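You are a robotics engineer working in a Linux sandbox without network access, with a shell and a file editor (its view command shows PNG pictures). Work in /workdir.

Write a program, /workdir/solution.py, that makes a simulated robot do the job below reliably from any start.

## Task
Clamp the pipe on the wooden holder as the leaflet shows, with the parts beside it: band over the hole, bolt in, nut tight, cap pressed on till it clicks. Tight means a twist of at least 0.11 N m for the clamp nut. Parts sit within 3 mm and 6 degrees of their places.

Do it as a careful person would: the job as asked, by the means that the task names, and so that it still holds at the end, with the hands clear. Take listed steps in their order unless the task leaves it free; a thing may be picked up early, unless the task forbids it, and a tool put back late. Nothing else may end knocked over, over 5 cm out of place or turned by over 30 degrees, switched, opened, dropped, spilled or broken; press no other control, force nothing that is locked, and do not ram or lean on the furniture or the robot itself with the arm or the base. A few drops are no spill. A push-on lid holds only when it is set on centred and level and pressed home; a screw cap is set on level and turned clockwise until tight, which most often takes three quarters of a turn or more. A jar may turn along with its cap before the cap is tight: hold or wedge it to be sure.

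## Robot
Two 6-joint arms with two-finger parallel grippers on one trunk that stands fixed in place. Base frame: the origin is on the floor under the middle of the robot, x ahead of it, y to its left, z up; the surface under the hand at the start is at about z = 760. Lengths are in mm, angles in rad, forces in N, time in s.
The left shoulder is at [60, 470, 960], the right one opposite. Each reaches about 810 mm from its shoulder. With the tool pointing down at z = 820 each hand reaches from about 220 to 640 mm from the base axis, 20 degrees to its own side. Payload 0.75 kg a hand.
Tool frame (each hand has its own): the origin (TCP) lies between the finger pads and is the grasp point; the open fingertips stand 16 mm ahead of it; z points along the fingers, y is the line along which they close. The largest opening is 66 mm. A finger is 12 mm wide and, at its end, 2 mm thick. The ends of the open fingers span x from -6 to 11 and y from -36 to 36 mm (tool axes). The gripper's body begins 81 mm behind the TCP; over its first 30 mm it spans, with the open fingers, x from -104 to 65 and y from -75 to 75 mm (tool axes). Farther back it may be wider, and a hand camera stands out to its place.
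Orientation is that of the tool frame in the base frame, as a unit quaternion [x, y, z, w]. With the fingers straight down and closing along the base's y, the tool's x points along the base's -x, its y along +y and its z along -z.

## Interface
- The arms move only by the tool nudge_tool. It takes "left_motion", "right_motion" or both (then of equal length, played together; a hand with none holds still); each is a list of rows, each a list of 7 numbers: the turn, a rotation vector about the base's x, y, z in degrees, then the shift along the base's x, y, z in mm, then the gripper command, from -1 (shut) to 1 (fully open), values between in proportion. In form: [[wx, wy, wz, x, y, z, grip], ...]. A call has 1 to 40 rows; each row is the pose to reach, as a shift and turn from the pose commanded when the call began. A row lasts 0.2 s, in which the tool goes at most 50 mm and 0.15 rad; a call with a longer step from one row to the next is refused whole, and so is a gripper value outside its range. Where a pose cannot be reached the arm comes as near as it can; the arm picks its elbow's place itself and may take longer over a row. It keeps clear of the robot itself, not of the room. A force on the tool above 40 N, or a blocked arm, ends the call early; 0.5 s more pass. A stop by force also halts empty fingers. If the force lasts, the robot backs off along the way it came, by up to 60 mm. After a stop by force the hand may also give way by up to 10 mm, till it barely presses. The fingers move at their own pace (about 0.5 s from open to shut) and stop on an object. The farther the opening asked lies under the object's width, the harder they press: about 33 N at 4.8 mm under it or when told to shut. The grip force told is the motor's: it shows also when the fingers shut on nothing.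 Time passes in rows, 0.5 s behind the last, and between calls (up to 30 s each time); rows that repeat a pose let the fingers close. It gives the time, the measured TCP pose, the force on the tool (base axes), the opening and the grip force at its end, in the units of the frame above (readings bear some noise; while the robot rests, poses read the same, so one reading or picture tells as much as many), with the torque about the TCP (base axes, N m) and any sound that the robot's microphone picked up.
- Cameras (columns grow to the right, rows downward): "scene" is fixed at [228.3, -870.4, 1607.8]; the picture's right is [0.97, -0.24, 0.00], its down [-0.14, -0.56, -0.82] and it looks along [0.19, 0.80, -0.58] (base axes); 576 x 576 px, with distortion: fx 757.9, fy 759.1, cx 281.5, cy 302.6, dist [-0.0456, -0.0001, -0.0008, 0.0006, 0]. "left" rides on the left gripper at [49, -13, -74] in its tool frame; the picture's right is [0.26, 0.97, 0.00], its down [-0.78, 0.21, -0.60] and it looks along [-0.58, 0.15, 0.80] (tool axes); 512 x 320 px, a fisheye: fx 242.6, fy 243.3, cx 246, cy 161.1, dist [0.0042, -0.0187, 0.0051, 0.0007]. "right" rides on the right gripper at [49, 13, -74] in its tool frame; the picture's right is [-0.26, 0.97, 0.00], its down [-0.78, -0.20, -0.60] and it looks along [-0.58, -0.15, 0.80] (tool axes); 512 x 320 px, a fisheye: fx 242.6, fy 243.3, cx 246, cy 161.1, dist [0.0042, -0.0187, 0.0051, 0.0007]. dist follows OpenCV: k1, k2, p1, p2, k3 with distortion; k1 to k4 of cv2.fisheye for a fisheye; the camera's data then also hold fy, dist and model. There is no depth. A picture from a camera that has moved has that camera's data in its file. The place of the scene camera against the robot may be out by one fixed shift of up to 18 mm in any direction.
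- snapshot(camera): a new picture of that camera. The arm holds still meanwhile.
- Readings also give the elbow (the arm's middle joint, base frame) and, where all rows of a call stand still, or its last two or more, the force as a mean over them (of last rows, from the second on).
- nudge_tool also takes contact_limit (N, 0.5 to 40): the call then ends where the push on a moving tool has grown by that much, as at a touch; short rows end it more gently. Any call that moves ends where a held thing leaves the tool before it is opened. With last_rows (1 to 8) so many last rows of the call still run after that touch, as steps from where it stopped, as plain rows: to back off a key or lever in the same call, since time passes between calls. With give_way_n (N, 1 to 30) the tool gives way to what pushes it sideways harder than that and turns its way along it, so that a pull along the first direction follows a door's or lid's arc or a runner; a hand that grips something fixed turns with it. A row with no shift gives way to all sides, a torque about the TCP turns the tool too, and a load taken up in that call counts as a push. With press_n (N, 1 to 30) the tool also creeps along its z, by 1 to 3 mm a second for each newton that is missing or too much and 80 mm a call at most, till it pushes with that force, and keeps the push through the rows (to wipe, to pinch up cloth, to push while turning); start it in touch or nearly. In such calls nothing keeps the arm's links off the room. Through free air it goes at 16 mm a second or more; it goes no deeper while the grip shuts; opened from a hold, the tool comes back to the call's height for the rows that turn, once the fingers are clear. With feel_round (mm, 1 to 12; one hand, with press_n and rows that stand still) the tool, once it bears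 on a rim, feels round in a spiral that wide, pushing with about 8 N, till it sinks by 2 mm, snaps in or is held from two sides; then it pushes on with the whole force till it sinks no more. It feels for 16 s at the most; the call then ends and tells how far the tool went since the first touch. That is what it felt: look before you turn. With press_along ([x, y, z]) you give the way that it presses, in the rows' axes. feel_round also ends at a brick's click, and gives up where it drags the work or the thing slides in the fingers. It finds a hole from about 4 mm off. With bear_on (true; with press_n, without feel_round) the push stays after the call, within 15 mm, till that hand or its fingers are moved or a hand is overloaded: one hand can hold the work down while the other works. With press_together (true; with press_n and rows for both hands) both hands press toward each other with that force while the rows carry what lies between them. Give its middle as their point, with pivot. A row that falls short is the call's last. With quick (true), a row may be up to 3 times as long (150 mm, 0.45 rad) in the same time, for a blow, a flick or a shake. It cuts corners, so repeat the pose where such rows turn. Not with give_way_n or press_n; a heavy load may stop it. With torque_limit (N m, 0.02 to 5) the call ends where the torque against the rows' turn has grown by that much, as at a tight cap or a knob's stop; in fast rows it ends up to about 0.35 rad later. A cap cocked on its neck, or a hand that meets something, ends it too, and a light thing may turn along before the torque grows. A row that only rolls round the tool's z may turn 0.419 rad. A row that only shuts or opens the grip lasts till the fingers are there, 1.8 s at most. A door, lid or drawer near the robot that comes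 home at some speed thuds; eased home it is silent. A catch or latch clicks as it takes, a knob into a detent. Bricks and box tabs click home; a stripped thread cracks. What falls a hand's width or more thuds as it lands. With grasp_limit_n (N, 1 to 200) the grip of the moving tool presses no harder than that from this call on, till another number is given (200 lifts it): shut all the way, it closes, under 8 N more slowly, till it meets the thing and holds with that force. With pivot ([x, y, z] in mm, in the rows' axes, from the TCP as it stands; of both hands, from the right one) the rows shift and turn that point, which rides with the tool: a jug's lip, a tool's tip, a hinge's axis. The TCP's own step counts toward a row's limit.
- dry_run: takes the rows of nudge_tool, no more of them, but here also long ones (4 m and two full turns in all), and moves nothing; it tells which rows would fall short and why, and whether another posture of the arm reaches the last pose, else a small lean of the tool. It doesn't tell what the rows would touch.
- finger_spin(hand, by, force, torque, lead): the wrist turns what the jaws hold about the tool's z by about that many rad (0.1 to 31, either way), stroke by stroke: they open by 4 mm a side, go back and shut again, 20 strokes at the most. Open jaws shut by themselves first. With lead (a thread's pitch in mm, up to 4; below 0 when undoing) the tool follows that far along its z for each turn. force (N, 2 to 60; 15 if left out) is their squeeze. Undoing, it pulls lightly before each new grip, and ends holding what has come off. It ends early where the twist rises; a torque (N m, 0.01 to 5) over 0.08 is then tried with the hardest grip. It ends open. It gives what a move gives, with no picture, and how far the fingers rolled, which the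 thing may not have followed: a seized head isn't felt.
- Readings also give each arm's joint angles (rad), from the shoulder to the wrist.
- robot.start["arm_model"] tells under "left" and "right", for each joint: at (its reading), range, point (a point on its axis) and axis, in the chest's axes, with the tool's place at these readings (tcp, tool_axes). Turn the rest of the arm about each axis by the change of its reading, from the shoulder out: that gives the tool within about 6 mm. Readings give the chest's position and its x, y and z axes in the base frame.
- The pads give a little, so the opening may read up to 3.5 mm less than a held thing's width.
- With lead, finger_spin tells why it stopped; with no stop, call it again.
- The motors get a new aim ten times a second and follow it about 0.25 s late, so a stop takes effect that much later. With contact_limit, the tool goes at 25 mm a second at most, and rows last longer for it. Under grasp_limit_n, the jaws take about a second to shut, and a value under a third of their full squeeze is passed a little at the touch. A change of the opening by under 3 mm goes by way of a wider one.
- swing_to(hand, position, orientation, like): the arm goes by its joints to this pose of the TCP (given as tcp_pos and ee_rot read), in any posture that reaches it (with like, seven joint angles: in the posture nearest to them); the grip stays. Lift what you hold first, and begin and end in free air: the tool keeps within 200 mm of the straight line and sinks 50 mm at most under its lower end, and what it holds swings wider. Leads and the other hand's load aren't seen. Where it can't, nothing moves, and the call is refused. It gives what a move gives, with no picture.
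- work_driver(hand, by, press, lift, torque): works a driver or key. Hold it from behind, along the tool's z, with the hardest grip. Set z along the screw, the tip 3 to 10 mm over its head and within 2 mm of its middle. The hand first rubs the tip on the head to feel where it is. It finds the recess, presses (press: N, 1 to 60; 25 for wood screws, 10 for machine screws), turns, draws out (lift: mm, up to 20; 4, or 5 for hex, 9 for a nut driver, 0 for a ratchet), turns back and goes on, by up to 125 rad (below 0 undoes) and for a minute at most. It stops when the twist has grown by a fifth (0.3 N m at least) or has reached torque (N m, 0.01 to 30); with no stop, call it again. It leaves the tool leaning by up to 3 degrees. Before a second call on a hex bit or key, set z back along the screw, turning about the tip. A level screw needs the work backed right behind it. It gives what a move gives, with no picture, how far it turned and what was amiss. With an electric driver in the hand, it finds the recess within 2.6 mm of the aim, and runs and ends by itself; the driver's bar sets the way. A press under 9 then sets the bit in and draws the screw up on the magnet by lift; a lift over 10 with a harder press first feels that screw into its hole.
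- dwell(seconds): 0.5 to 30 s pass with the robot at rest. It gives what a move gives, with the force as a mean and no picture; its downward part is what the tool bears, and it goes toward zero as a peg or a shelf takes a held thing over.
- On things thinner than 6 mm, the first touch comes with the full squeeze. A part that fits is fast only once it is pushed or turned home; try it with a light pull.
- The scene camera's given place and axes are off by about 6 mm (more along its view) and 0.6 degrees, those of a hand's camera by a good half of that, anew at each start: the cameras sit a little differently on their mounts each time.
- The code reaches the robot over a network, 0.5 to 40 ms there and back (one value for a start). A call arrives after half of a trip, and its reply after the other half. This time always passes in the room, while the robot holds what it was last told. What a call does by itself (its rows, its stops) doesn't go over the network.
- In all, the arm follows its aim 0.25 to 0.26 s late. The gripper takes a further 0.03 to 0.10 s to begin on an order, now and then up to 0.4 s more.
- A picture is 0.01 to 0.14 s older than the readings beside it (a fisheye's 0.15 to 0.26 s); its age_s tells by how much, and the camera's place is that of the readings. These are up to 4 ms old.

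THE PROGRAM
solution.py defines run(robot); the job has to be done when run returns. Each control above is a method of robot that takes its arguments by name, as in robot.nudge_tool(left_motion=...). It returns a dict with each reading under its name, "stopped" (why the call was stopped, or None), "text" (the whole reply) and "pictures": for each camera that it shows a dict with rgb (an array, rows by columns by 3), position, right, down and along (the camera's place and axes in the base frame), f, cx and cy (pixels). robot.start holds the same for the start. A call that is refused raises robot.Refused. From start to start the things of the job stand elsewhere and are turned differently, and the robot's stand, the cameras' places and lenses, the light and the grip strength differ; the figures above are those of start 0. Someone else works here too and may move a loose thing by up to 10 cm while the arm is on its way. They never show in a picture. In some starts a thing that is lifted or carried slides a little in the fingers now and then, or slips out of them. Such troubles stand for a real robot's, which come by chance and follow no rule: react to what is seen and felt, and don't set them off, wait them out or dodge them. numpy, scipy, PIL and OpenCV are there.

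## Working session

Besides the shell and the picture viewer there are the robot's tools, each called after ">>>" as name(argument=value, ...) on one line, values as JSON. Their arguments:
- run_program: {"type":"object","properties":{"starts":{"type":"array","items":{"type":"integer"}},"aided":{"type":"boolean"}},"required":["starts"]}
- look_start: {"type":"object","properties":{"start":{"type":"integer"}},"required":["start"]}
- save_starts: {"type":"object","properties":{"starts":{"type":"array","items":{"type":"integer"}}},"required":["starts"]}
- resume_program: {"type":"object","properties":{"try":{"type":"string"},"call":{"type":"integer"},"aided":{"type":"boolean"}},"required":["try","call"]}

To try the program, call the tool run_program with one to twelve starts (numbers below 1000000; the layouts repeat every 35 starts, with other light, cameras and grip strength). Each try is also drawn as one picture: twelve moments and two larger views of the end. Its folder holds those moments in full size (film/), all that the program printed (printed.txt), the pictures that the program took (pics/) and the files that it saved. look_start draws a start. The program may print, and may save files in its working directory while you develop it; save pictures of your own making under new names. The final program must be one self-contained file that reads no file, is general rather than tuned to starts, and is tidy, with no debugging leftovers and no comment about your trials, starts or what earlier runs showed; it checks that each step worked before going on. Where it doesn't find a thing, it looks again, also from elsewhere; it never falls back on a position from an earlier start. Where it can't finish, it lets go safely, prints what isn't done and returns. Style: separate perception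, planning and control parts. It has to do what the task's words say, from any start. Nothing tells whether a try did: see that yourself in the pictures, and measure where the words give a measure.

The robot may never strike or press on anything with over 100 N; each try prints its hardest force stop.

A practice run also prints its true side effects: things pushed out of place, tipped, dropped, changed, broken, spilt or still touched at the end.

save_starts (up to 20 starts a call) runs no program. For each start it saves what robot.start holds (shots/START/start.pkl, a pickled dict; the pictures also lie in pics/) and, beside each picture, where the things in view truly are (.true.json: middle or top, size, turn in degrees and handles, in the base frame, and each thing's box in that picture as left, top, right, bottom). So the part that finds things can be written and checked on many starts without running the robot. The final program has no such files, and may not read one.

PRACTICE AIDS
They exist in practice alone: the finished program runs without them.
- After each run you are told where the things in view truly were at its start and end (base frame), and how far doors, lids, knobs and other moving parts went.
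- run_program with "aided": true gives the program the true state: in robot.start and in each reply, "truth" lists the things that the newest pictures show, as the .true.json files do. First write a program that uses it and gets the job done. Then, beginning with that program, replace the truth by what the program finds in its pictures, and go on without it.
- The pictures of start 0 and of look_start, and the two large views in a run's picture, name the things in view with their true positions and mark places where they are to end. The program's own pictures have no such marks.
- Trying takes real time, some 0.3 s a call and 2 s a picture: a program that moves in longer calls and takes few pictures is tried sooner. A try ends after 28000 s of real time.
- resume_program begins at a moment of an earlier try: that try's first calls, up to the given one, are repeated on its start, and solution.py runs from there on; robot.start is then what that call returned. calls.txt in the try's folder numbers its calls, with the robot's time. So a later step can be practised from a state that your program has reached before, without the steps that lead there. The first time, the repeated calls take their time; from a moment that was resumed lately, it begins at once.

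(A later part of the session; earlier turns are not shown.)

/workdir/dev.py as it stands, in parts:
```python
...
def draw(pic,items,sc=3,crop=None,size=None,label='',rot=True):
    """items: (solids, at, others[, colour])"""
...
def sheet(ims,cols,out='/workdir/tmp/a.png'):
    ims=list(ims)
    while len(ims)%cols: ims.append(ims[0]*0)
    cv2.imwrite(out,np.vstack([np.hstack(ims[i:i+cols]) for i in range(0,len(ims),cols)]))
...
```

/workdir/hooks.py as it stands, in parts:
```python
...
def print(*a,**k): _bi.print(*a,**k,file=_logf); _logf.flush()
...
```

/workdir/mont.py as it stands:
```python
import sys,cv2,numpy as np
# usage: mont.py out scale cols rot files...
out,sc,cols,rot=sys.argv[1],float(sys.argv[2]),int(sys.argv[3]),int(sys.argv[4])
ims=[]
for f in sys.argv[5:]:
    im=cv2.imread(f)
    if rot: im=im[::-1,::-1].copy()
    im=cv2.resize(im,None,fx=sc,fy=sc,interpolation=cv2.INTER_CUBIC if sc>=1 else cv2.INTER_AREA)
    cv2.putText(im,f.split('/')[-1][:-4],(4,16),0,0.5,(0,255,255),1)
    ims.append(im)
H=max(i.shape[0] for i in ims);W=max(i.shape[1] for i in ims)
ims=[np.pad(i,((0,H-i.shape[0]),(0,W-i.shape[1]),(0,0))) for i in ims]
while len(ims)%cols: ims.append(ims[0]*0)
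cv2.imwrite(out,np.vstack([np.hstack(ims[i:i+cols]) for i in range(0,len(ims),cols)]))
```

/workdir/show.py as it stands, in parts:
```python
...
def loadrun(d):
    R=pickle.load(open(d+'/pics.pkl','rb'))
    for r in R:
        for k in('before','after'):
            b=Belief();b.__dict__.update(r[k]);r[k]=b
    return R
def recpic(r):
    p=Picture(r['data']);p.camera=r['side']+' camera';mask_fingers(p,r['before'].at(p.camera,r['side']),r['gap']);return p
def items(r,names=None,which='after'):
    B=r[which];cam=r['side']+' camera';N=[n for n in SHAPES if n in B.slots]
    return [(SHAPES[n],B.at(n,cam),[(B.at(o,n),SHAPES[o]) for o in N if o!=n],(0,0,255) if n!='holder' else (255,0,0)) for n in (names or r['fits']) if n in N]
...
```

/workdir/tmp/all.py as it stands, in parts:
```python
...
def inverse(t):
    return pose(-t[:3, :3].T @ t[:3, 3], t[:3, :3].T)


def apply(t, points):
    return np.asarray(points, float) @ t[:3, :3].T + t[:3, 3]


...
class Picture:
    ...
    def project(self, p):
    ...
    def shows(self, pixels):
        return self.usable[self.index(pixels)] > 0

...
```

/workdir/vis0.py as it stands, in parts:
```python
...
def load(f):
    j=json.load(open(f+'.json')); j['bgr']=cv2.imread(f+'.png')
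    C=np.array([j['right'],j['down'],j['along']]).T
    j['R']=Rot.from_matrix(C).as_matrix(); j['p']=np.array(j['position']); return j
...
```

```bash
cd /workdir && cat dev.py; ls runs runs/016_start6; cat runs/016_start6/log.txt | grep -v "joints allow\|stops so far" | cut -c1-220 | tail -80
```

```text
import glob,json,pickle,os,time
_src=''.join(open(f).read() for f in sorted(glob.glob('/workdir/src/[a-z]_*.py')))
exec(compile(_src,'/workdir/tmp/all.py','exec'))
open('/workdir/tmp/all.py','w').write(_src)
np.set_printoptions(precision=2,suppress=True,linewidth=200)
def loadpic(f):
    j=json.load(open(f+'.json')); j['rgb']=cv2.imread(f+'.png')[...,::-1].copy(); return j
def draw(pic,items,sc=3,crop=None,size=None,label='',rot=True):
    """items: (solids, at, others[, colour])"""
    im=cv2.resize(pic.rgb[...,::-1].copy(),None,fx=sc,fy=sc,interpolation=cv2.INTER_CUBIC);allp=[]
    for it in items:
        e=Edges(it[0],inverse(it[1])[:3,3],it[2]);px=pic.project(apply(it[1],e.points));ok=pic.shows(px);allp.append(px)
        for p,o in zip(px,ok):
            cv2.circle(im,tuple(int(v) for v in ((p+.5)*sc-.5)*16),int(16*1.0),(it[3] if len(it)>3 else (0,0,255)) if o else (120,120,0),-1,cv2.LINE_AA,4)
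    if crop is not None:
        c=np.vstack(allp[:1]).mean(0) if crop is True else crop
        im=cv2.getRectSubPix(im,(int(size[0]),int(size[1])),tuple(float(v) for v in np.round((np.array(c)+.5)*sc)+.5))
    if rot: im=im[::-1,::-1].copy()
    cv2.putText(im,label,(3,14),0,0.5,(0,0,0),3);cv2.putText(im,label,(3,14),0,0.5,(0,255,255),1)
    return im
def sheet(ims,cols,out='/workdir/tmp/a.png'):
    ims=list(ims)
    while len(ims)%cols: ims.append(ims[0]*0)
    cv2.imwrite(out,np.vstack([np.hstack(ims[i:i+cols]) for i in range(0,len(ims),cols)]))
def calibrate_geometry(make,g,free,data,iters=4,verbose=True):
    """data: list of dict(pic,at,prior,cov,others,args); make(g,*args)->solids"""
    for it in range(iters):
        H=np.eye(len(free))*0.3;b=np.zeros(len(free));sup=[]
        for d in data:
            args=d.get('args',());S=make(g,*args);oth=d.get('others',())
            f=refine(d['pic'],S,d['at'],d['prior'],d['cov'],oth);d['at']=f.at;d['fit']=f;sup.append(f.support)
            eye=inverse(f.at)[:3,3];e=Edges(S,eye,oth);e.keep(d['pic'].shows(d['pic'].project(apply(f.at,e.points))))
            px,n,mo=linearise(d['pic'],e,f.at);rate=np.einsum('ni,nij->nj',n,mo)
            off,st=edge_candidates(d['pic'],e,px,n,5);bel=st/(1+(off/(2.5 if it<iters-2 else 1.3))**2)**2;k=bel.argmax(1);i=np.arange(len(k));w=bel[i,k]*e.weights;r=off[i,k]
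            J=[]
            for name in free:
                g2=dict(g);g2[name]+=0.002;S2=make(g2,*args)
                P=np.vstack([x[0] for s in S2 if s.weight for x in s.edges(eye)]);P0=np.vstack([x[0] for s in S if s.weight for x in s.edges(eye)])
                if len(P)!=len(P0): J.append(np.zeros(len(px)));continue
                idx=np.abs(e.points[:,None]-P0[None]).sum(2).argmin(1) if name==free[0] or 'idx' not in d else d['idx'];d['idx']=idx
                J.append(np.einsum('ni,ni->n',d['pic'].project(apply(f.at,P[idx]))-px,n)/0.002)
            d.pop('idx',None)
            J=np.array(J).T;Wp=np.linalg.inv(d['cov']);away=twist_of(inverse(d['prior'])@f.at)
            A=rate.T@(rate*w[:,None])+Wp;B=rate.T@(J*w[:,None]);a=rate.T@(w*r)-Wp@away
            H+=J.T@(J*w[:,None])-B.T@np.linalg.solve(A,B);b+=J.T@(w*r)-B.T@np.linalg.solve(A,a)
        s=np.linalg.solve(H,b)
        for n_,v in zip(free,s): g[n_]+=float(v)
        if verbose: print(it,'sup %.3f'%np.mean(sup),'step %.2f'%np.abs(s).max())
    print(' '.join('%s=%.2f(%.2f)'%(n_,g[n_],v) for n_,v in zip(free,np.sqrt(np.diag(np.linalg.inv(H))))))
    return g
def nominal_mount(side):
    sg=1 if side=='left' else -1
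    al=np.array([-0.577,0.153*sg,0.8023]);rt=np.array([0.256*sg,0.9667,0])
    return pose([48.4,-13*sg,-73.6],Rotation.from_matrix(np.array([rt,np.cross(al,rt),al]).T).as_matrix())
def handpic(f,gap=66.1,mount=None):
    side='left' if 'left' in os.path.basename(f) else 'right'
    pic=Picture(loadpic(f))
    if mount is None:
        M=nominal_mount(side);mount=inverse(locate(pic,finger_edges(gap),inverse(M),carried(M,spread(2.8,0.3))).at);pic._maps={}
    mask_fingers(pic,mount,gap);pic.mount=mount;pic.side=side
    return pic
runs:
003_start0
004_start0
005_start0
006_start0
006_start1
006_start10
006_start11
006_start2
006_start3
006_start4
006_start5
006_start6
006_start7
006_start8
006_start9
007_start18
007_start30
007_start4
007_start5
007_start8
008_start0
009_start15
010_start12
010_start15
010_start19
010_start31
010_start5
011_start31
012_start15
012_start19
012_start31
012_start5
012_start7
013_start33
013_start5
013_start6
014_start33
014_start5
014_start6
015_start15
015_start19
015_start31
015_start33
015_start5
015_start6
016_start32
016_start33
016_start34
016_start6
016_start9

runs/016_start6:
calls.pkl
calls.txt
film
film.png
log.txt
pics
pics.pkl
printed.txt
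solution.py
  #46 settle r True n4 q2 1.55 (-0.5 0.0 -1.1)(0.5 -0.0 0.2) F(-1.0 -0.8 -1.7)
  #47 line r (0.9 -3.1 -1.0)(-0.1 0.3 -0.0) F(1.0 0.9 1.9)
  #48 l holder ok 0.43 n380 d 0.3 0.1
  #48 l band ok 0.39 n234 d 0.7 2.0 H (0.6 -103.8 48.4)(-0.3 -1.5 0.6) sd(0.6 0.8 0.5 0.5 0.5 0.7) slip (-2.0 1.2 0.2)(-0.0 1.3 -0.0)
  #49 line r (0.2 -3.0 -0.7)(-0.3 0.1 -0.0) F(-8.6 -7.4 1.4)
  #50 l holder ok 0.42 n361 d 0.2 0.1
  #50 l band ok 0.35 n230 d 2.1 1.5 H (-0.0 -51.1 49.3)(0.8 1.5 0.8) sd(0.7 0.6 0.4 0.5 0.5 0.6) slip (-2.1 2.4 -0.5)(1.0 0.7 0.8)
  #51 line r (0.4 -1.6 -0.7)(0.0 0.2 0.4) F(-8.6 -8.1 1.9)
  #52 l holder ok 0.36 n339 d 0.2 0.0
  #52 l band ok 0.37 n212 d 0.4 0.4 H (-0.2 -1.4 48.8)(0.2 0.4 0.1) sd(0.7 0.4 0.5 0.5 0.5 0.5) slip (-2.2 2.4 -0.5)(1.2 0.9 0.5)
  #53 r holder ok 0.38 n115 d 0.7 0.5
  #53 r band ok 0.31 n119 d 0.3 0.2 H (0.0 -1.6 48.9)(0.1 0.2 0.1) sd(0.2 0.2 0.3 0.4 0.4 0.3) slip (-2.2 2.3 -0.7)(1.4 0.6 0.2)
  #54 line r (0.0 -1.9 -0.8)(-0.1 -0.1 0.2) F(-6.6 -6.8 1.6)
  #55 l holder ok 0.37 n351 d 0.1 0.0
  #55 l band ok 0.36 n211 d 0.1 0.2 H (-0.1 -0.8 48.7)(-0.2 -0.1 0.2) sd(0.4 0.3 0.3 0.4 0.4 0.4) slip (-2.2 2.2 -0.7)(1.2 0.6 0.3)
  #57 set_gap r 44.4 f 0.0 F(1.1 0.6 -0.7)
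  #59 r holder ok 0.51 n141 d 0.3 0.2
  #59 r band ok 0.36 n183 d 0.4 3.1 H (0.3 -0.9 49.2)(0.3 -3.2 0.4) sd(0.2 0.3 0.3 0.5 2.0 0.3)
  #60 l holder ok 0.40 n339 d 0.1 0.0
  #60 l band ok 0.37 n219 d 0.3 2.2 H (0.3 -0.7 49.2)(-0.0 -5.4 0.5) sd(0.2 0.2 0.2 0.3 0.5 0.2)
{'name': 'steel band clamp', 'centre': [450.0, -42.0, 808.0], 'size': [76.0, 64.0, 32.0], 'yaw': -90.0, 'tilt': 5, 'foot_top_z': [789.0, 827.0]}
  #62 set_gap r 38.3 f 0.1 F(4.2 3.8 -4.2)
  #64 r bolt ok 0.34 n95 d 3.9 0.1
  #66 settle r True n1 q2 1.77 (-0.5 -0.3 -2.4)(0.2 0.7 -0.0) F(5.9 4.4 -3.0)
  #67 r bolt ok 0.31 n96 d 2.3 0.1
  #69 settle r True n1 q2 1.78 (0.7 0.2 -0.5)(-0.2 -0.3 0.3) F(0.3 -0.9 1.3)
  #70 set_gap r 26.1 f 0.1 F(-2.3 -3.7 0.9)
  #71 r bolt ok 0.35 n95 d 1.8 0.3
  #75 settle r True n3 q2 1.79 (-0.3 0.4 -0.7)(-0.1 -0.1 -0.0) F(-1.8 -1.6 -1.1)
  #76 line r (2.0 -0.1 0.6)(0.3 -0.3 0.1) F(-5.3 -2.2 1.3)
  #77 set_gap r 7.7 f 33.3 F(-4.7 -3.1 1.2)
  #79 r bolt ok 0.36 n59 d 1.1 3.3 slip (-0.4 -0.2 -0.8)(-3.2 -0.6 -0.7)
BOLT right 0 {'name': 'short carriage bolt', 'centre': [397.0, -206.0, 808.0], 'size': [20.0, 20.0, 30.0], 'yaw': 85.0, 'tilt': 1, 'foot_top_z': [793.0, 823.0]}
  #81 r holder ok 0.47 n261 d 1.1 0.2
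  #81 r band ok 0.31 n45 d 0.3 0.2 H (0.3 -0.8 49.1)(-0.0 -5.5 0.5) sd(0.2 0.2 0.2 0.3 0.5 0.2)
  #81 r bolt ok 0.28 n59 d 0.1 0.5 H (-60.5 -0.4 64.1)(-0.5 0.4 89.6) sd(0.3 0.4 1.0 1.0 1.2 2.0) slip (-0.0 -0.4 -0.7)(-3.2 -0.5 -1.1)
  #85 settle r True n3 q2 0.99 (-0.6 -0.7 -0.4)(0.9 0.5 -0.2) F(4.5 6.1 -4.2)
  #87 l holder ok 0.37 n349 d 3.5 0.3
  #87 l band ok 0.32 n233 d 0.6 0.2 H (0.2 -0.8 49.4)(0.2 -5.4 0.5) sd(0.2 0.2 0.2 0.3 0.4 0.2)
  #87 l bolt ok 0.33 n77 d 1.5 0.6 H (-60.8 -0.9 43.1)(1.6 -0.7 89.6) sd(0.6 0.4 0.4 0.8 1.1 2.0) slip (0.1 -0.2 0.0)(-3.1 -1.0 -1.3)
  #88 r holder ok 0.43 n246 d 2.7 0.3
  #88 r band ok 0.26 n29 d 0.2 0.1 H (0.3 -0.8 49.4)(0.2 -5.4 0.4) sd(0.2 0.2 0.2 0.3 0.4 0.2)
  #88 r bolt ok 0.29 n58 d 0.0 0.4 H (-59.9 0.4 44.2)(1.4 -0.7 89.3) sd(0.3 0.2 0.4 0.7 1.0 1.9) slip (0.3 -0.6 -1.5)(-3.0 -0.7 -1.5)
  #96 settle r False n8 q2 0.98 (1.3 -1.0 -0.9)(1.4 1.1 -0.1) F(7.3 6.5 9.7)
  #97 line r (0.1 0.0 4.2)(0.2 0.4 -0.4) F(-5.1 -7.7 8.3)
  #98 l holder ok 0.34 n333 d 0.5 0.3
  #98 l band ok 0.33 n221 d 0.1 0.2 H (0.3 -0.7 49.4)(0.3 -5.2 0.4) sd(0.1 0.5 0.2 0.2 0.5 0.2)
  #98 l bolt ok 0.34 n76 d 0.9 1.1 H (-58.5 -0.3 38.5)(-0.7 0.1 89.6) sd(0.7 0.5 0.5 1.5 1.9 2.7) slip (0.4 -0.4 -1.8)(-3.8 0.1 -1.6)
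  #99 line r (-3.3 2.3 3.5)(0.3 0.6 0.2) F(-9.0 -8.7 8.4)
  #100 l holder ok 0.34 n332 d 0.2 0.1
  #100 l band ok 0.33 n221 d 0.3 0.7 H (0.3 -0.5 49.4)(0.4 -5.9 0.4) sd(0.1 0.6 0.2 0.2 0.5 0.2)
  #100 l bolt ok 0.34 n79 d 0.7 2.2 H (-56.4 1.8 38.1)(0.3 -2.2 90.0) sd(0.9 0.5 0.5 1.5 2.1 3.2) slip (0.4 -0.6 -2.2)(-5.6 -1.2 -1.8)
  #101 line r (-6.2 2.6 2.7)(0.2 0.9 0.3) F(-11.2 -11.0 8.4)
  #102 l holder ok 0.35 n325 d 0.2 0.1
  #102 l band ok 0.32 n221 d 0.5 0.2 H (0.3 -0.1 49.4)(0.5 -6.0 0.4) sd(0.1 0.7 0.2 0.2 0.5 0.2)
  #102 l bolt ok 0.38 n81 d 0.4 1.7 H (-55.5 2.1 37.6)(0.7 -1.3 90.0) sd(1.1 0.5 0.5 1.3 2.0 3.6) slip (0.3 -0.8 -2.3)(-6.9 -2.3 -2.0)
  #103 line r (-7.0 1.9 2.3)(0.3 0.9 0.1) F(-11.4 -12.0 7.3)
  #104 l holder ok 0.35 n321 d 0.1 0.1
  #104 l band ok 0.35 n217 d 0.7 0.9 H (0.3 0.5 49.4)(0.6 -5.2 0.3) sd(0.1 0.7 0.2 0.2 0.5 0.1)
  #104 l bolt ok 0.30 n75 d 1.2 0.5 H (-51.9 2.4 36.5)(0.6 -0.1 90.2) sd(1.2 0.5 0.6 1.4 2.2 4.0) slip (0.5 -1.3 -2.8)(-7.3 -2.4 -1.9)
  #105 line r (-7.0 1.8 0.6)(0.1 0.8 0.4) F(-11.4 -11.2 6.5)
  #106 l holder ok 0.34 n333 d 0.1 0.0
  #106 l band ok 0.36 n206 d 0.3 0.2 H (0.3 0.6 49.4)(0.7 -5.3 0.3) sd(0.1 0.7 0.2 0.2 0.5 0.1)
  #106 l bolt ok 0.25 n71 d 0.5 1.3 H (-47.9 2.2 36.0)(1.6 1.5 90.7) sd(1.3 0.6 0.7 1.5 2.6 4.2) slip (0.5 -1.0 -2.7)(-6.2 -2.2 -1.7)
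  #107 line r (-5.4 1.5 -1.4)(-0.0 0.9 0.4) F(-7.1 -5.5 4.3)
  #108 l holder ok 0.34 n332 d 0.1 0.0
  #108 l band ok 0.37 n189 d 0.6 0.4 H (0.3 1.1 49.4)(0.8 -5.8 0.3) sd(0.1 0.7 0.1 0.2 0.5 0.1)
  #108 l bolt ok 0.32 n59 d 0.3 0.9 H (-40.8 1.9 34.0)(0.0 -0.0 90.3) sd(1.4 0.6 0.7 1.5 2.3 4.5) slip (0.4 -1.1 -2.5)(-7.0 -2.2 -1.7)
  #109 line r (-9.3 1.4 -1.8)(-0.5 1.1 0.3) F(-15.0 -14.5 5.4)
  #110 l holder ok 0.35 n333 d 0.1 0.0
  #110 l band ok 0.35 n193 d 0.6 0.2 H (0.3 1.7 49.4)(0.8 -5.6 0.3) sd(0.1 0.7 0.1 0.2 0.5 0.1)
  #110 l bolt ok 0.33 n49 d 0.6 0.6 H (-39.9 2.1 34.0)(-0.1 0.9 90.2) sd(1.5 0.6 0.7 1.4 2.6 4.5) slip (0.3 -1.1 -2.1)(-7.7 -2.1 -1.9)
  #112 set_gap r 25.6 f 0.1 F(-9.7 -11.7 1.0)
  #114 r holder ok 0.42 n269 d 1.4 0.3
  #114 r band ok 0.33 n120 d 1.0 0.1 H (0.3 2.6 49.5)(0.8 -5.5 0.3) sd(0.1 0.3 0.1 0.2 0.4 0.1)
  #114 r bolt NO 0.22 n86 d 0.0 0.0 H (-42.7 -0.3 34.2)(0.2 1.8 90.2) sd(1.5 1.0 1.1 2.4 3.2 4.9)
  #115 l holder ok 0.34 n328 d 0.1 0.0
  #115 l band ok 0.35 n196 d 0.1 0.1 H (0.3 2.7 49.5)(0.8 -5.4 0.3) sd(0.1 0.3 0.1 0.2 0.3 0.1)
  #115 l bolt ok 0.31 n72 d 1.7 2.5 H (-41.9 0.4 32.8)(-0.7 4.5 90.0) sd(1.4 0.6 0.8 1.4 2.5 4.6)
{'name': 'short carriage bolt', 'centre': [420.0, -38.0, 813.0], 'size': [20.0, 20.0, 30.0], 'yaw': 95.0, 'tilt': 39, 'foot_top_z': [794.0, 832.0]} {'name': 'steel band clamp', 'centre': [450.0, -37.0, 808.0], 'size': [7
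```

View /workdir/start0/pics/000_scene.png

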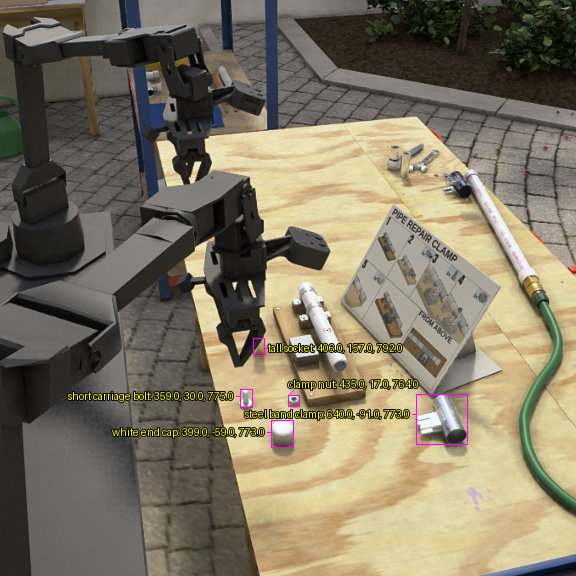

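```bash
cd /workdir && export OMP_NUM_THREADS=1
RAW=1 SC=6 COLS=3 python3 show.py runs/016_start6 87,98,100,102,104,108 "holder:(-48,0,45)"; ls tmp/*.png | head -50
```

```text
tmp/a.png
tmp/b.png
tmp/m0.png
tmp/m1.png
tmp/m2.png
```

View /workdir/tmp/a.png

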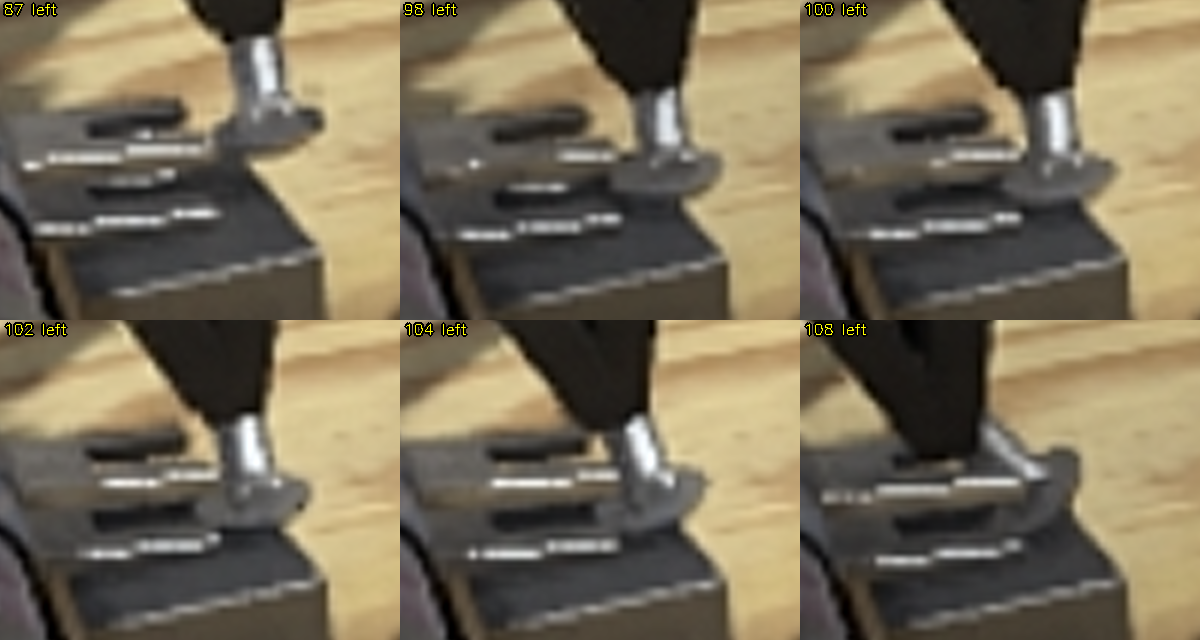

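```bash
cd /workdir && export OMP_NUM_THREADS=1 && cat > tmp/c1.py <<'E'
import sys;sys.path.insert(0,'/workdir')
from show import *
L=[]
for d in sorted(glob.glob('runs/01[2-6]*')):
    if not os.path.exists(d+'/pics.pkl'): continue
    try: R=loadrun(d)
    except Exception as e: print(d,e);continue
    for r in R:
        if 'band' not in r['fits'] or r['fits']['band']['support']<.28: continue
        at=r['after'].at('band',r['side']+' camera');eye=inverse(at)[:3,3]-(-45,0,-6)
        dist=np.linalg.norm(eye);p=recpic(r);px=p.project(apply(at,[(-45,10,-6),(-45,-10,-6)]))
        if p.shows(px).all(): L.append((dist,np.degrees(np.arcsin(eye[2]/dist)),np.degrees(np.arctan2(eye[0],abs(eye[1]))),d,r['no'],r,p,px.mean(0)))
L.sort(key=lambda l:l[0]*(1+abs(l[1])/25))
ims=[]
for l in L[:12]:
    print('%.0f dip %.0f az %.0f'%l[:3],l[3:5]);ims.append(draw(l[6],[],7,l[7],(400,300),'%s %d'%(l[3][5:],l[4])))
sheet(ims,4)
E
python3 tmp/c1.py
```

```text
150 dip 24 az -43 ('runs/015_start5', 70)
152 dip 29 az -59 ('runs/016_start32', 63)
187 dip 22 az -43 ('runs/015_start15', 59)
233 dip 13 az -22 ('runs/016_start33', 108)
233 dip 13 az -21 ('runs/016_start33', 106)
233 dip 14 az -21 ('runs/016_start33', 104)
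151 dip 36 az -37 ('runs/015_start33', 69)
114 dip 56 az 88 ('runs/016_start33', 35)
112 dip 57 az 89 ('runs/016_start33', 56)
114 dip 56 az 88 ('runs/016_start33', 43)
113 dip 56 az 87 ('runs/016_start33', 32)
151 dip 36 az -66 ('runs/016_start32', 57)
```

View /workdir/tmp/a.png

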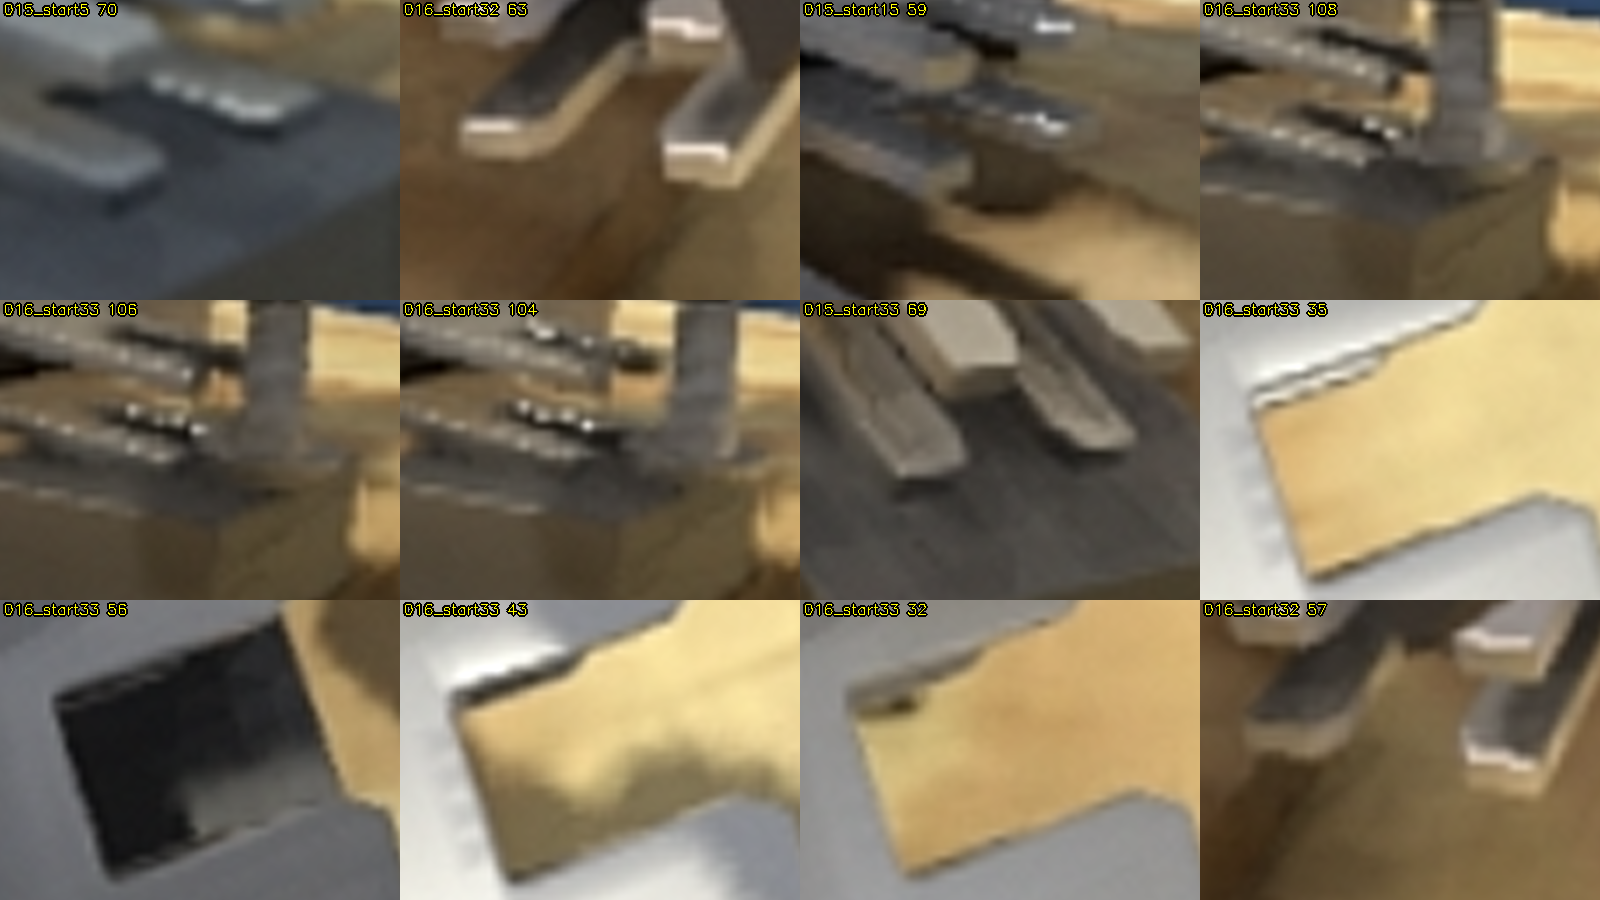

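```bash
cd /workdir && ls runs/003_start0/pics runs/004_start0/pics runs/005_start0/pics | grep png | tr '\n' ' '; python3 mont.py tmp/b.png 0.5 6 1 runs/003_start0/pics/*.png runs/004_start0/pics/*.png 2>&1 | tail -1
```

```text
000_left.png 000_right.png 000_scene.png 002_left.png 004_left.png 006_left.png 009_left.png 011_left.png 013_left.png 014_scene.png 017_right.png 020_right.png 023_right.png 025_right.png 026_scene.png 000_left.png 000_right.png 000_scene.png 004_left.png 000_left.png 000_right.png 000_scene.png 003_left.png 006_left.png 008_left.png 010_left.png 013_left.png 016_left.png 020_right.png 023_right.png 027_right.png 030_right.png 033_right.png 035_right.png 037_right.png 041_right.png 043_right.png 045_right.png 048_right.png 
```

View /workdir/tmp/b.png

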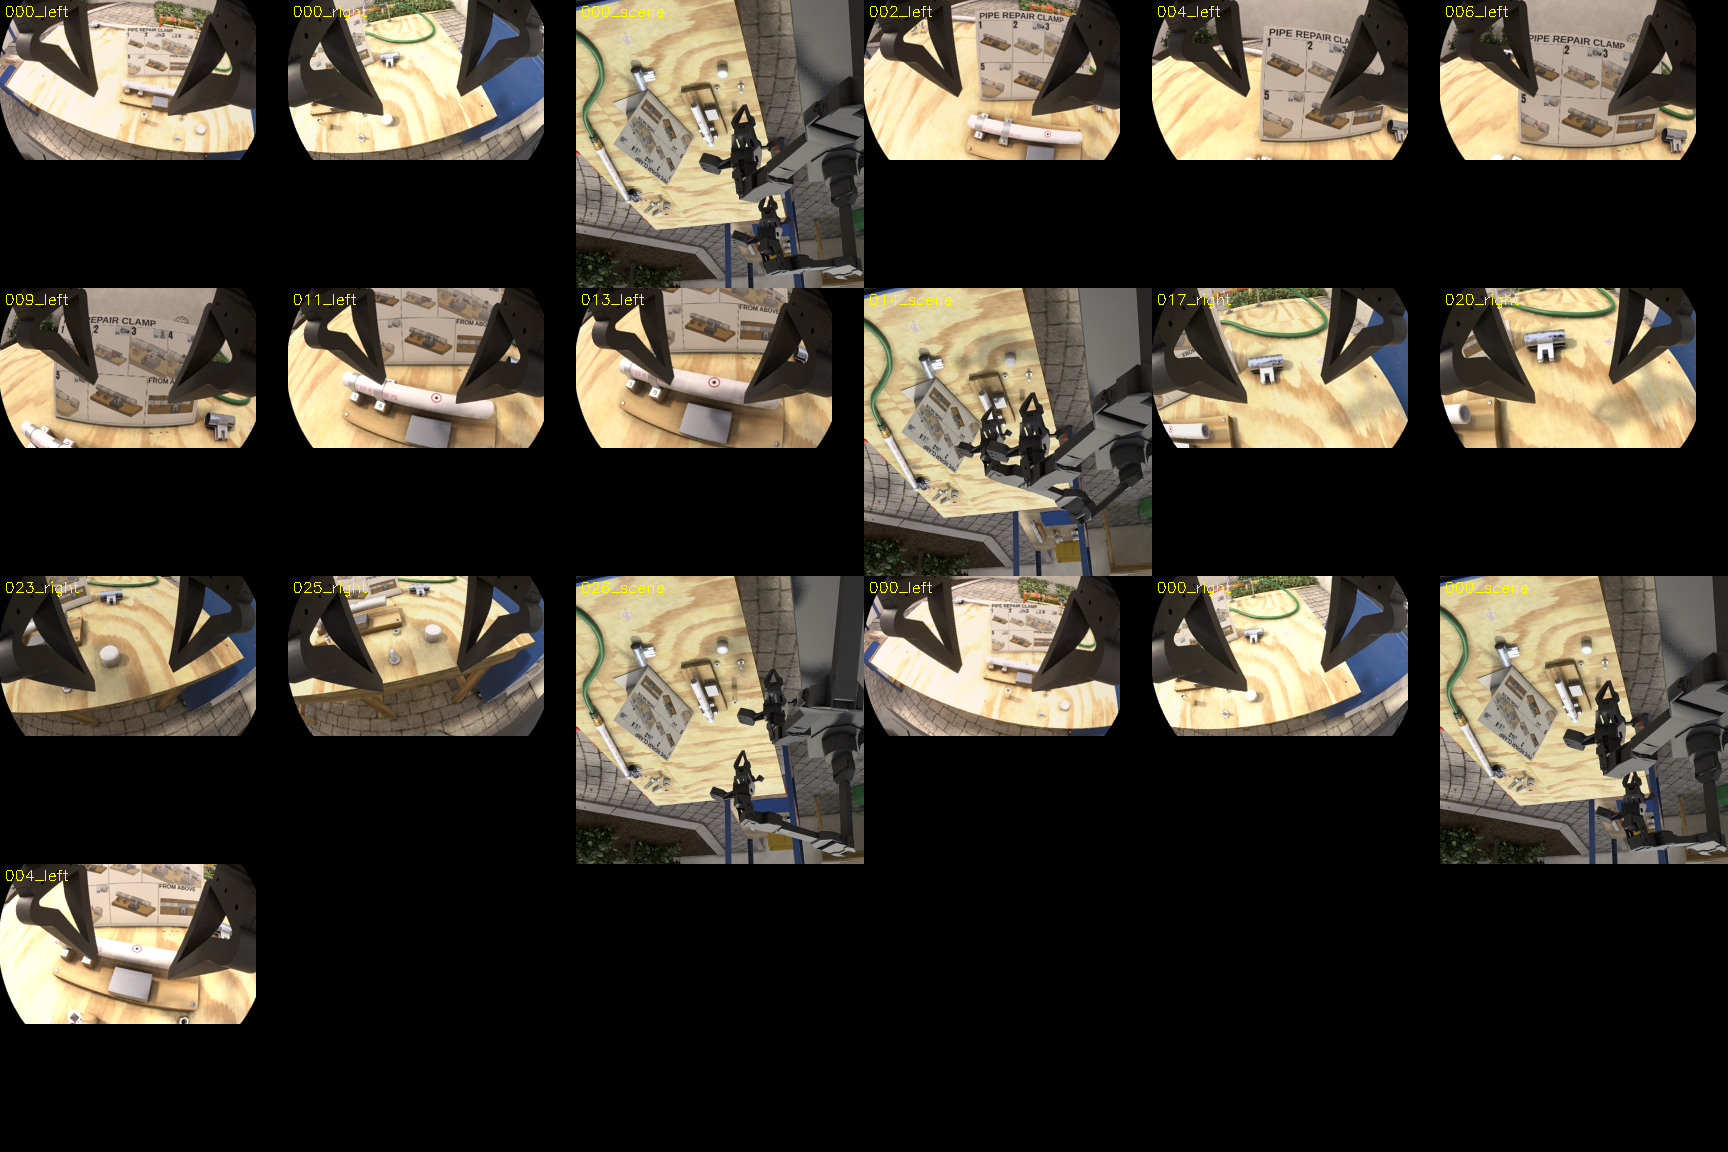

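```bash
cd /workdir && python3 mont.py tmp/b.png 1 3 1 runs/005_start0/pics/0{03,06,08,10,13,16}_left.png 2>&1 | tail -1
```

```text
(no output)
```

View /workdir/tmp/b.png

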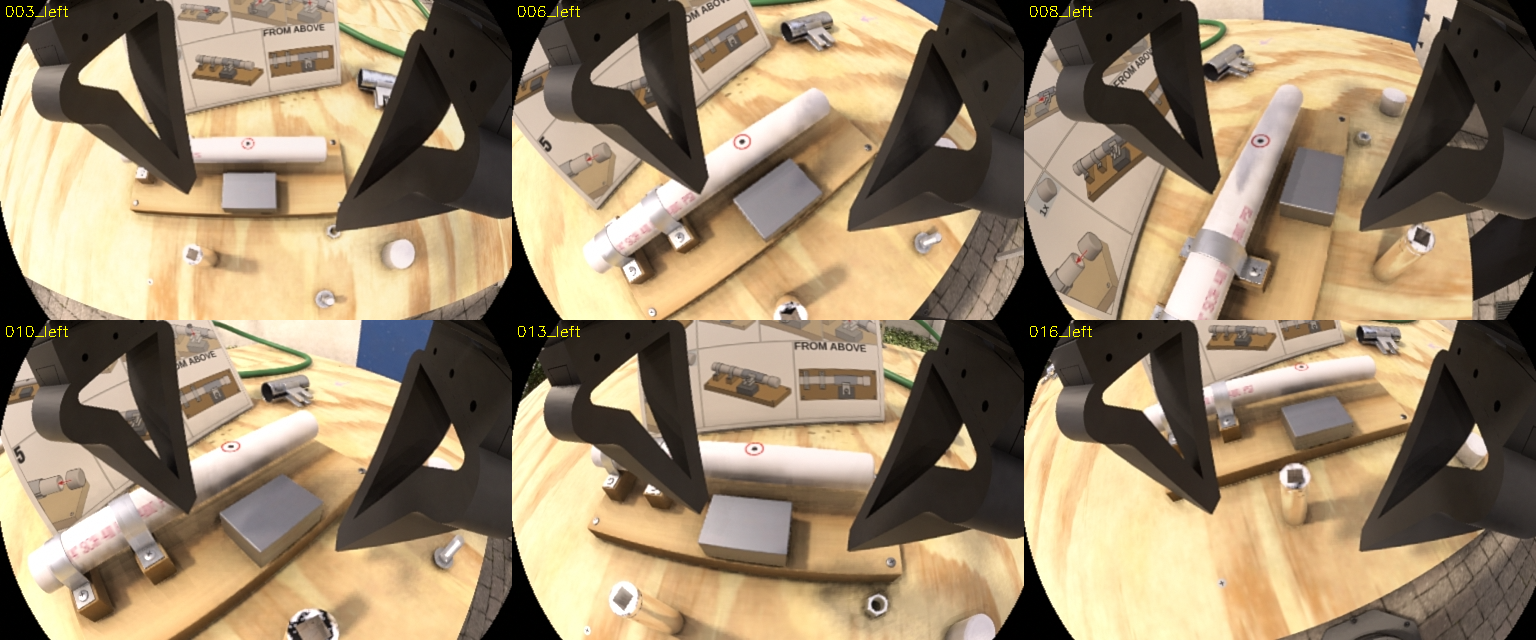

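```bash
cd /workdir && python3 -c "
import cv2,numpy as np
a=cv2.imread('runs/003_start0/pics/009_left.png')[::-1,::-1]
b=a[70:250,170:400]
cv2.imwrite('tmp/b.png',cv2.resize(cv2.convertScaleAbs(b,alpha=1.7),None,fx=6,fy=6,interpolation=cv2.INTER_CUBIC))"; cat shots/0/pics/000_scene.true.json | head -c 3000
```

```text
{"time_s": 0.0, "things": [{"name": "steel band clamp", "centre": [640.0, -91.0, 773.0], "size": [76.0, 64.0, 32.0], "yaw": -96.0, "tilt": 11, "foot_top_z": [752.0, 795.0], "box": [416, 394, 467, 444]}, {"name": "short carriage bolt", "centre": [359.0, 30.0, 775.0], "size": [20.0, 20.0, 30.0], "yaw": -17.0, "tilt": 0, "foot_top_z": [760.0, 790.0], "box": [240, 389, 252, 407]}, {"name": "clamp nut", "centre": [435.0, 17.0, 764.0], "size": [14.0, 16.0, 8.0], "yaw": 83.0, "tilt": 0, "foot_top_z": [760.0, 768.0], "box": [288, 395, 299, 406]}, {"name": "white end cap", "centre": [399.0, -59.0, 773.0], "size": [33.0, 33.0, 27.0], "yaw": -124.0, "tilt": 0, "foot_top_z": [760.0, 787.0], "box": [271, 420, 293, 447]}, {"name": "tall socket", "centre": [406.0, 157.0, 792.0], "size": [19.0, 19.0, 64.0], "yaw": -107.0, "tilt": 0, "foot_top_z": [760.0, 823.0], "box": [253, 338, 264, 355]}]}
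```

View /workdir/tmp/b.png

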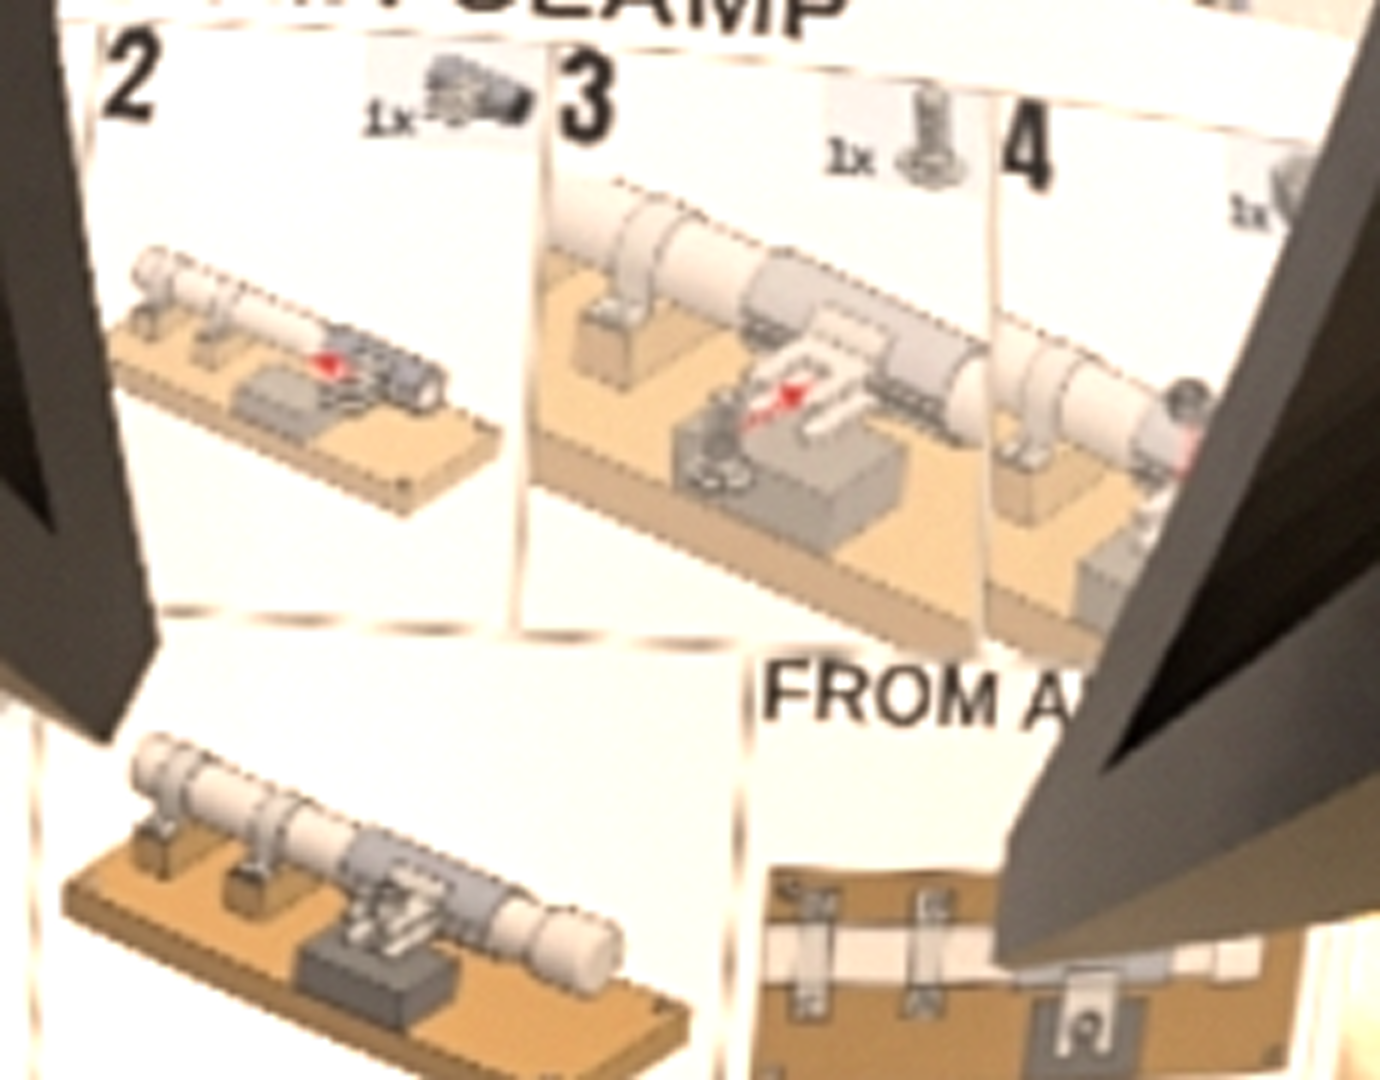

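```bash
cd /workdir && python3 -c "
import json,numpy as np,collections
h=json.load(open('holder_true.json'))
c=collections.defaultdict(list)
for k,v in h.items(): c[(round(v[0]),round(v[1]))].append(int(k))
for (x,y),k in sorted(c.items(),key=lambda a:(a[0][1],a[0][0])):
    print(x,y,'R %.0f'%np.linalg.norm([x-60,y-30+470,150]),'L %.0f'%np.linalg.norm([x-60,y+30-470,150]),'boltL %.0f boltR %.0f'%(np.hypot(x-93,y-470),np.hypot(x-93,y+470)),k)
"; grep -v "joints allow\|stops so far" runs/015_start6/log.txt | grep -n "band" | tail -8 | cut -c1-200; cat x5.py | tail -22
```

```text
467 -40 R 590 L 647 boltL 632 boltR 570 [6, 33]
467 10 R 625 L 611 boltL 593 boltR 609 [5, 7, 15, 19, 31]
517 10 R 659 L 645 boltL 626 boltR 640 [2]
467 60 R 662 L 577 boltL 555 boltR 649 [8, 13, 28]
517 60 R 694 L 613 boltL 590 boltR 679 [12, 17, 21, 23]
467 110 R 700 L 545 boltL 519 boltR 690 [18, 32]
517 110 R 731 L 583 boltL 556 boltR 718 [0, 1, 3, 9, 10, 16, 24, 26, 29, 30]
517 160 R 769 L 557 boltL 525 boltR 759 [22, 27]
567 160 R 800 L 598 boltL 566 boltR 788 [25]
517 210 R 809 L 533 boltL 497 boltR 801 [11, 14, 34]
567 210 R 838 L 577 boltL 541 boltR 829 [4]
56:  #54 r band ok 0.26 n136 d 0.8 0.4 H (33.4 -95.3 32.4)(-2.6 0.1 -0.7) sd(0.4 0.3 0.3 0.6 0.5 0.4) slip (-0.8 -1.2 3.1)(4.0 -7.5 1.9)
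59:  #57 l band ok 0.39 n171 d 1.5 7.5 H (34.6 -95.7 33.5)(0.1 -6.8 0.7) sd(0.7 0.6 0.5 0.7 0.7 0.8)
61:  #59 l band ok 0.38 n177 d 0.2 0.4 H (34.8 -95.7 33.5)(0.2 -7.0 1.0) sd(0.6 0.6 0.4 0.5 0.5 0.6)
63:  #61 r band ok 0.39 n146 d 3.8 1.4 H (31.8 -93.8 34.9)(0.5 -8.2 1.3) sd(0.3 0.3 0.3 0.4 0.7 0.3)
65:  #62 l band ok 0.39 n191 d 0.4 1.7 H (31.4 -93.7 34.8)(0.8 -9.8 1.1) sd(0.3 0.2 0.2 0.3 0.4 0.3)
66:{'name': 'steel band clamp', 'centre': [480.0, -134.0, 791.0], 'size': [76.0, 64.0, 32.0], 'yaw': -90.0, 'tilt': 11, 'foot_top_z': [770.0, 813.0]}
68:  #65 l band ok 0.41 n161 d 0.2 0.3 H (31.4 -93.7 34.8)(0.8 -10.0 1.1) sd(0.2 0.2 0.2 0.3 0.3 0.3)
69:{'name': 'steel band clamp', 'centre': [480.0, -134.0, 791.0], 'size': [76.0, 64.0, 32.0], 'yaw': -90.0, 'tilt': 11, 'foot_top_z': [770.0, 813.0]}
    H.park('right')
    for br,dip in((-10,50),(-60,40)):
        H.view('left',at(-20,-20,40),200,br,dip);E.look('left','holder','socket','bolt','nut')
    side,g=H.fetch('band');arm=A[side];o=other_side(side);print('BAND',side,GRASPS['band'].index(g))
    def aim(y,roll=0): return H.held_at(side,B.at('holder')@pose((0,y,PIPE_Z))@spin(Y,roll*DEG))
    H.make_way(side,[aim(BAND_OFF-12),aim(-60),aim(0)])
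    H.go(side,aim(BAND_OFF-15));B.loosen('band',spread(.3,1));E.look(side,'holder','band')
    tip=lambda:apply(B.at('band',side),(0,38,0))
    arm.settle(aim(BAND_OFF-8),1.5,tip())
    H.view(o,at(0,PIPE_END+10,PIPE_Z),190,-45 if o=='left' else 30,30);E.look(o,'holder','band')
    arm.settle(aim(BAND_OFF-4),0.6,tip());E.look(o,'holder','band');E.look(side,'holder','band')
    arm.settle(aim(BAND_OFF-3),0.6,tip())
    arm.line(aim(BAND_OFF+8),2,touching=True,rest=1);E.look(o,'holder','band')
    if B.at('band','holder')[1,3]<BAND_OFF+3:
        print(arm.press([STILL]*2,press_n=6,feel_round=4,press_along=list(B.at('holder')[:3,1]))[:0]);B.loosen('band',spread(1,2));E.look(o,'holder','band')
    up={5:0,6:2,33:4,31:8,19:15,15:25,7:2,13:2}.get(lay,2)
    arm.line(aim(-50,2),5,touching=True,rest=1);B.loosen('band',spread(.5,1));E.look(o,'holder','band')
    arm.line(aim(0,up),5,touching=True,rest=3);B.loosen('band',spread(.5,1));E.look(o,'holder','band');E.look(side,'holder','band')
    H.let_go(side,'holder',44);B.loosen('band',spread(.1,[0,5,0]));E.look(o,'holder','band');robot.dwell(seconds=3);E.look(o,'holder','band')
    H.back_off(side);B.loosen('band',spread(.1,[0,2,0]));E.look(side,'holder','band');E.look(o,'holder','band');print(_truth('band'))
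    P.booked[side]=[];H.park(side)
    H.view(o,at(-35,0,45),110,-70 if o=='left' else 60,18,2);E.look(o,'holder','band');print(_truth('band'))
```

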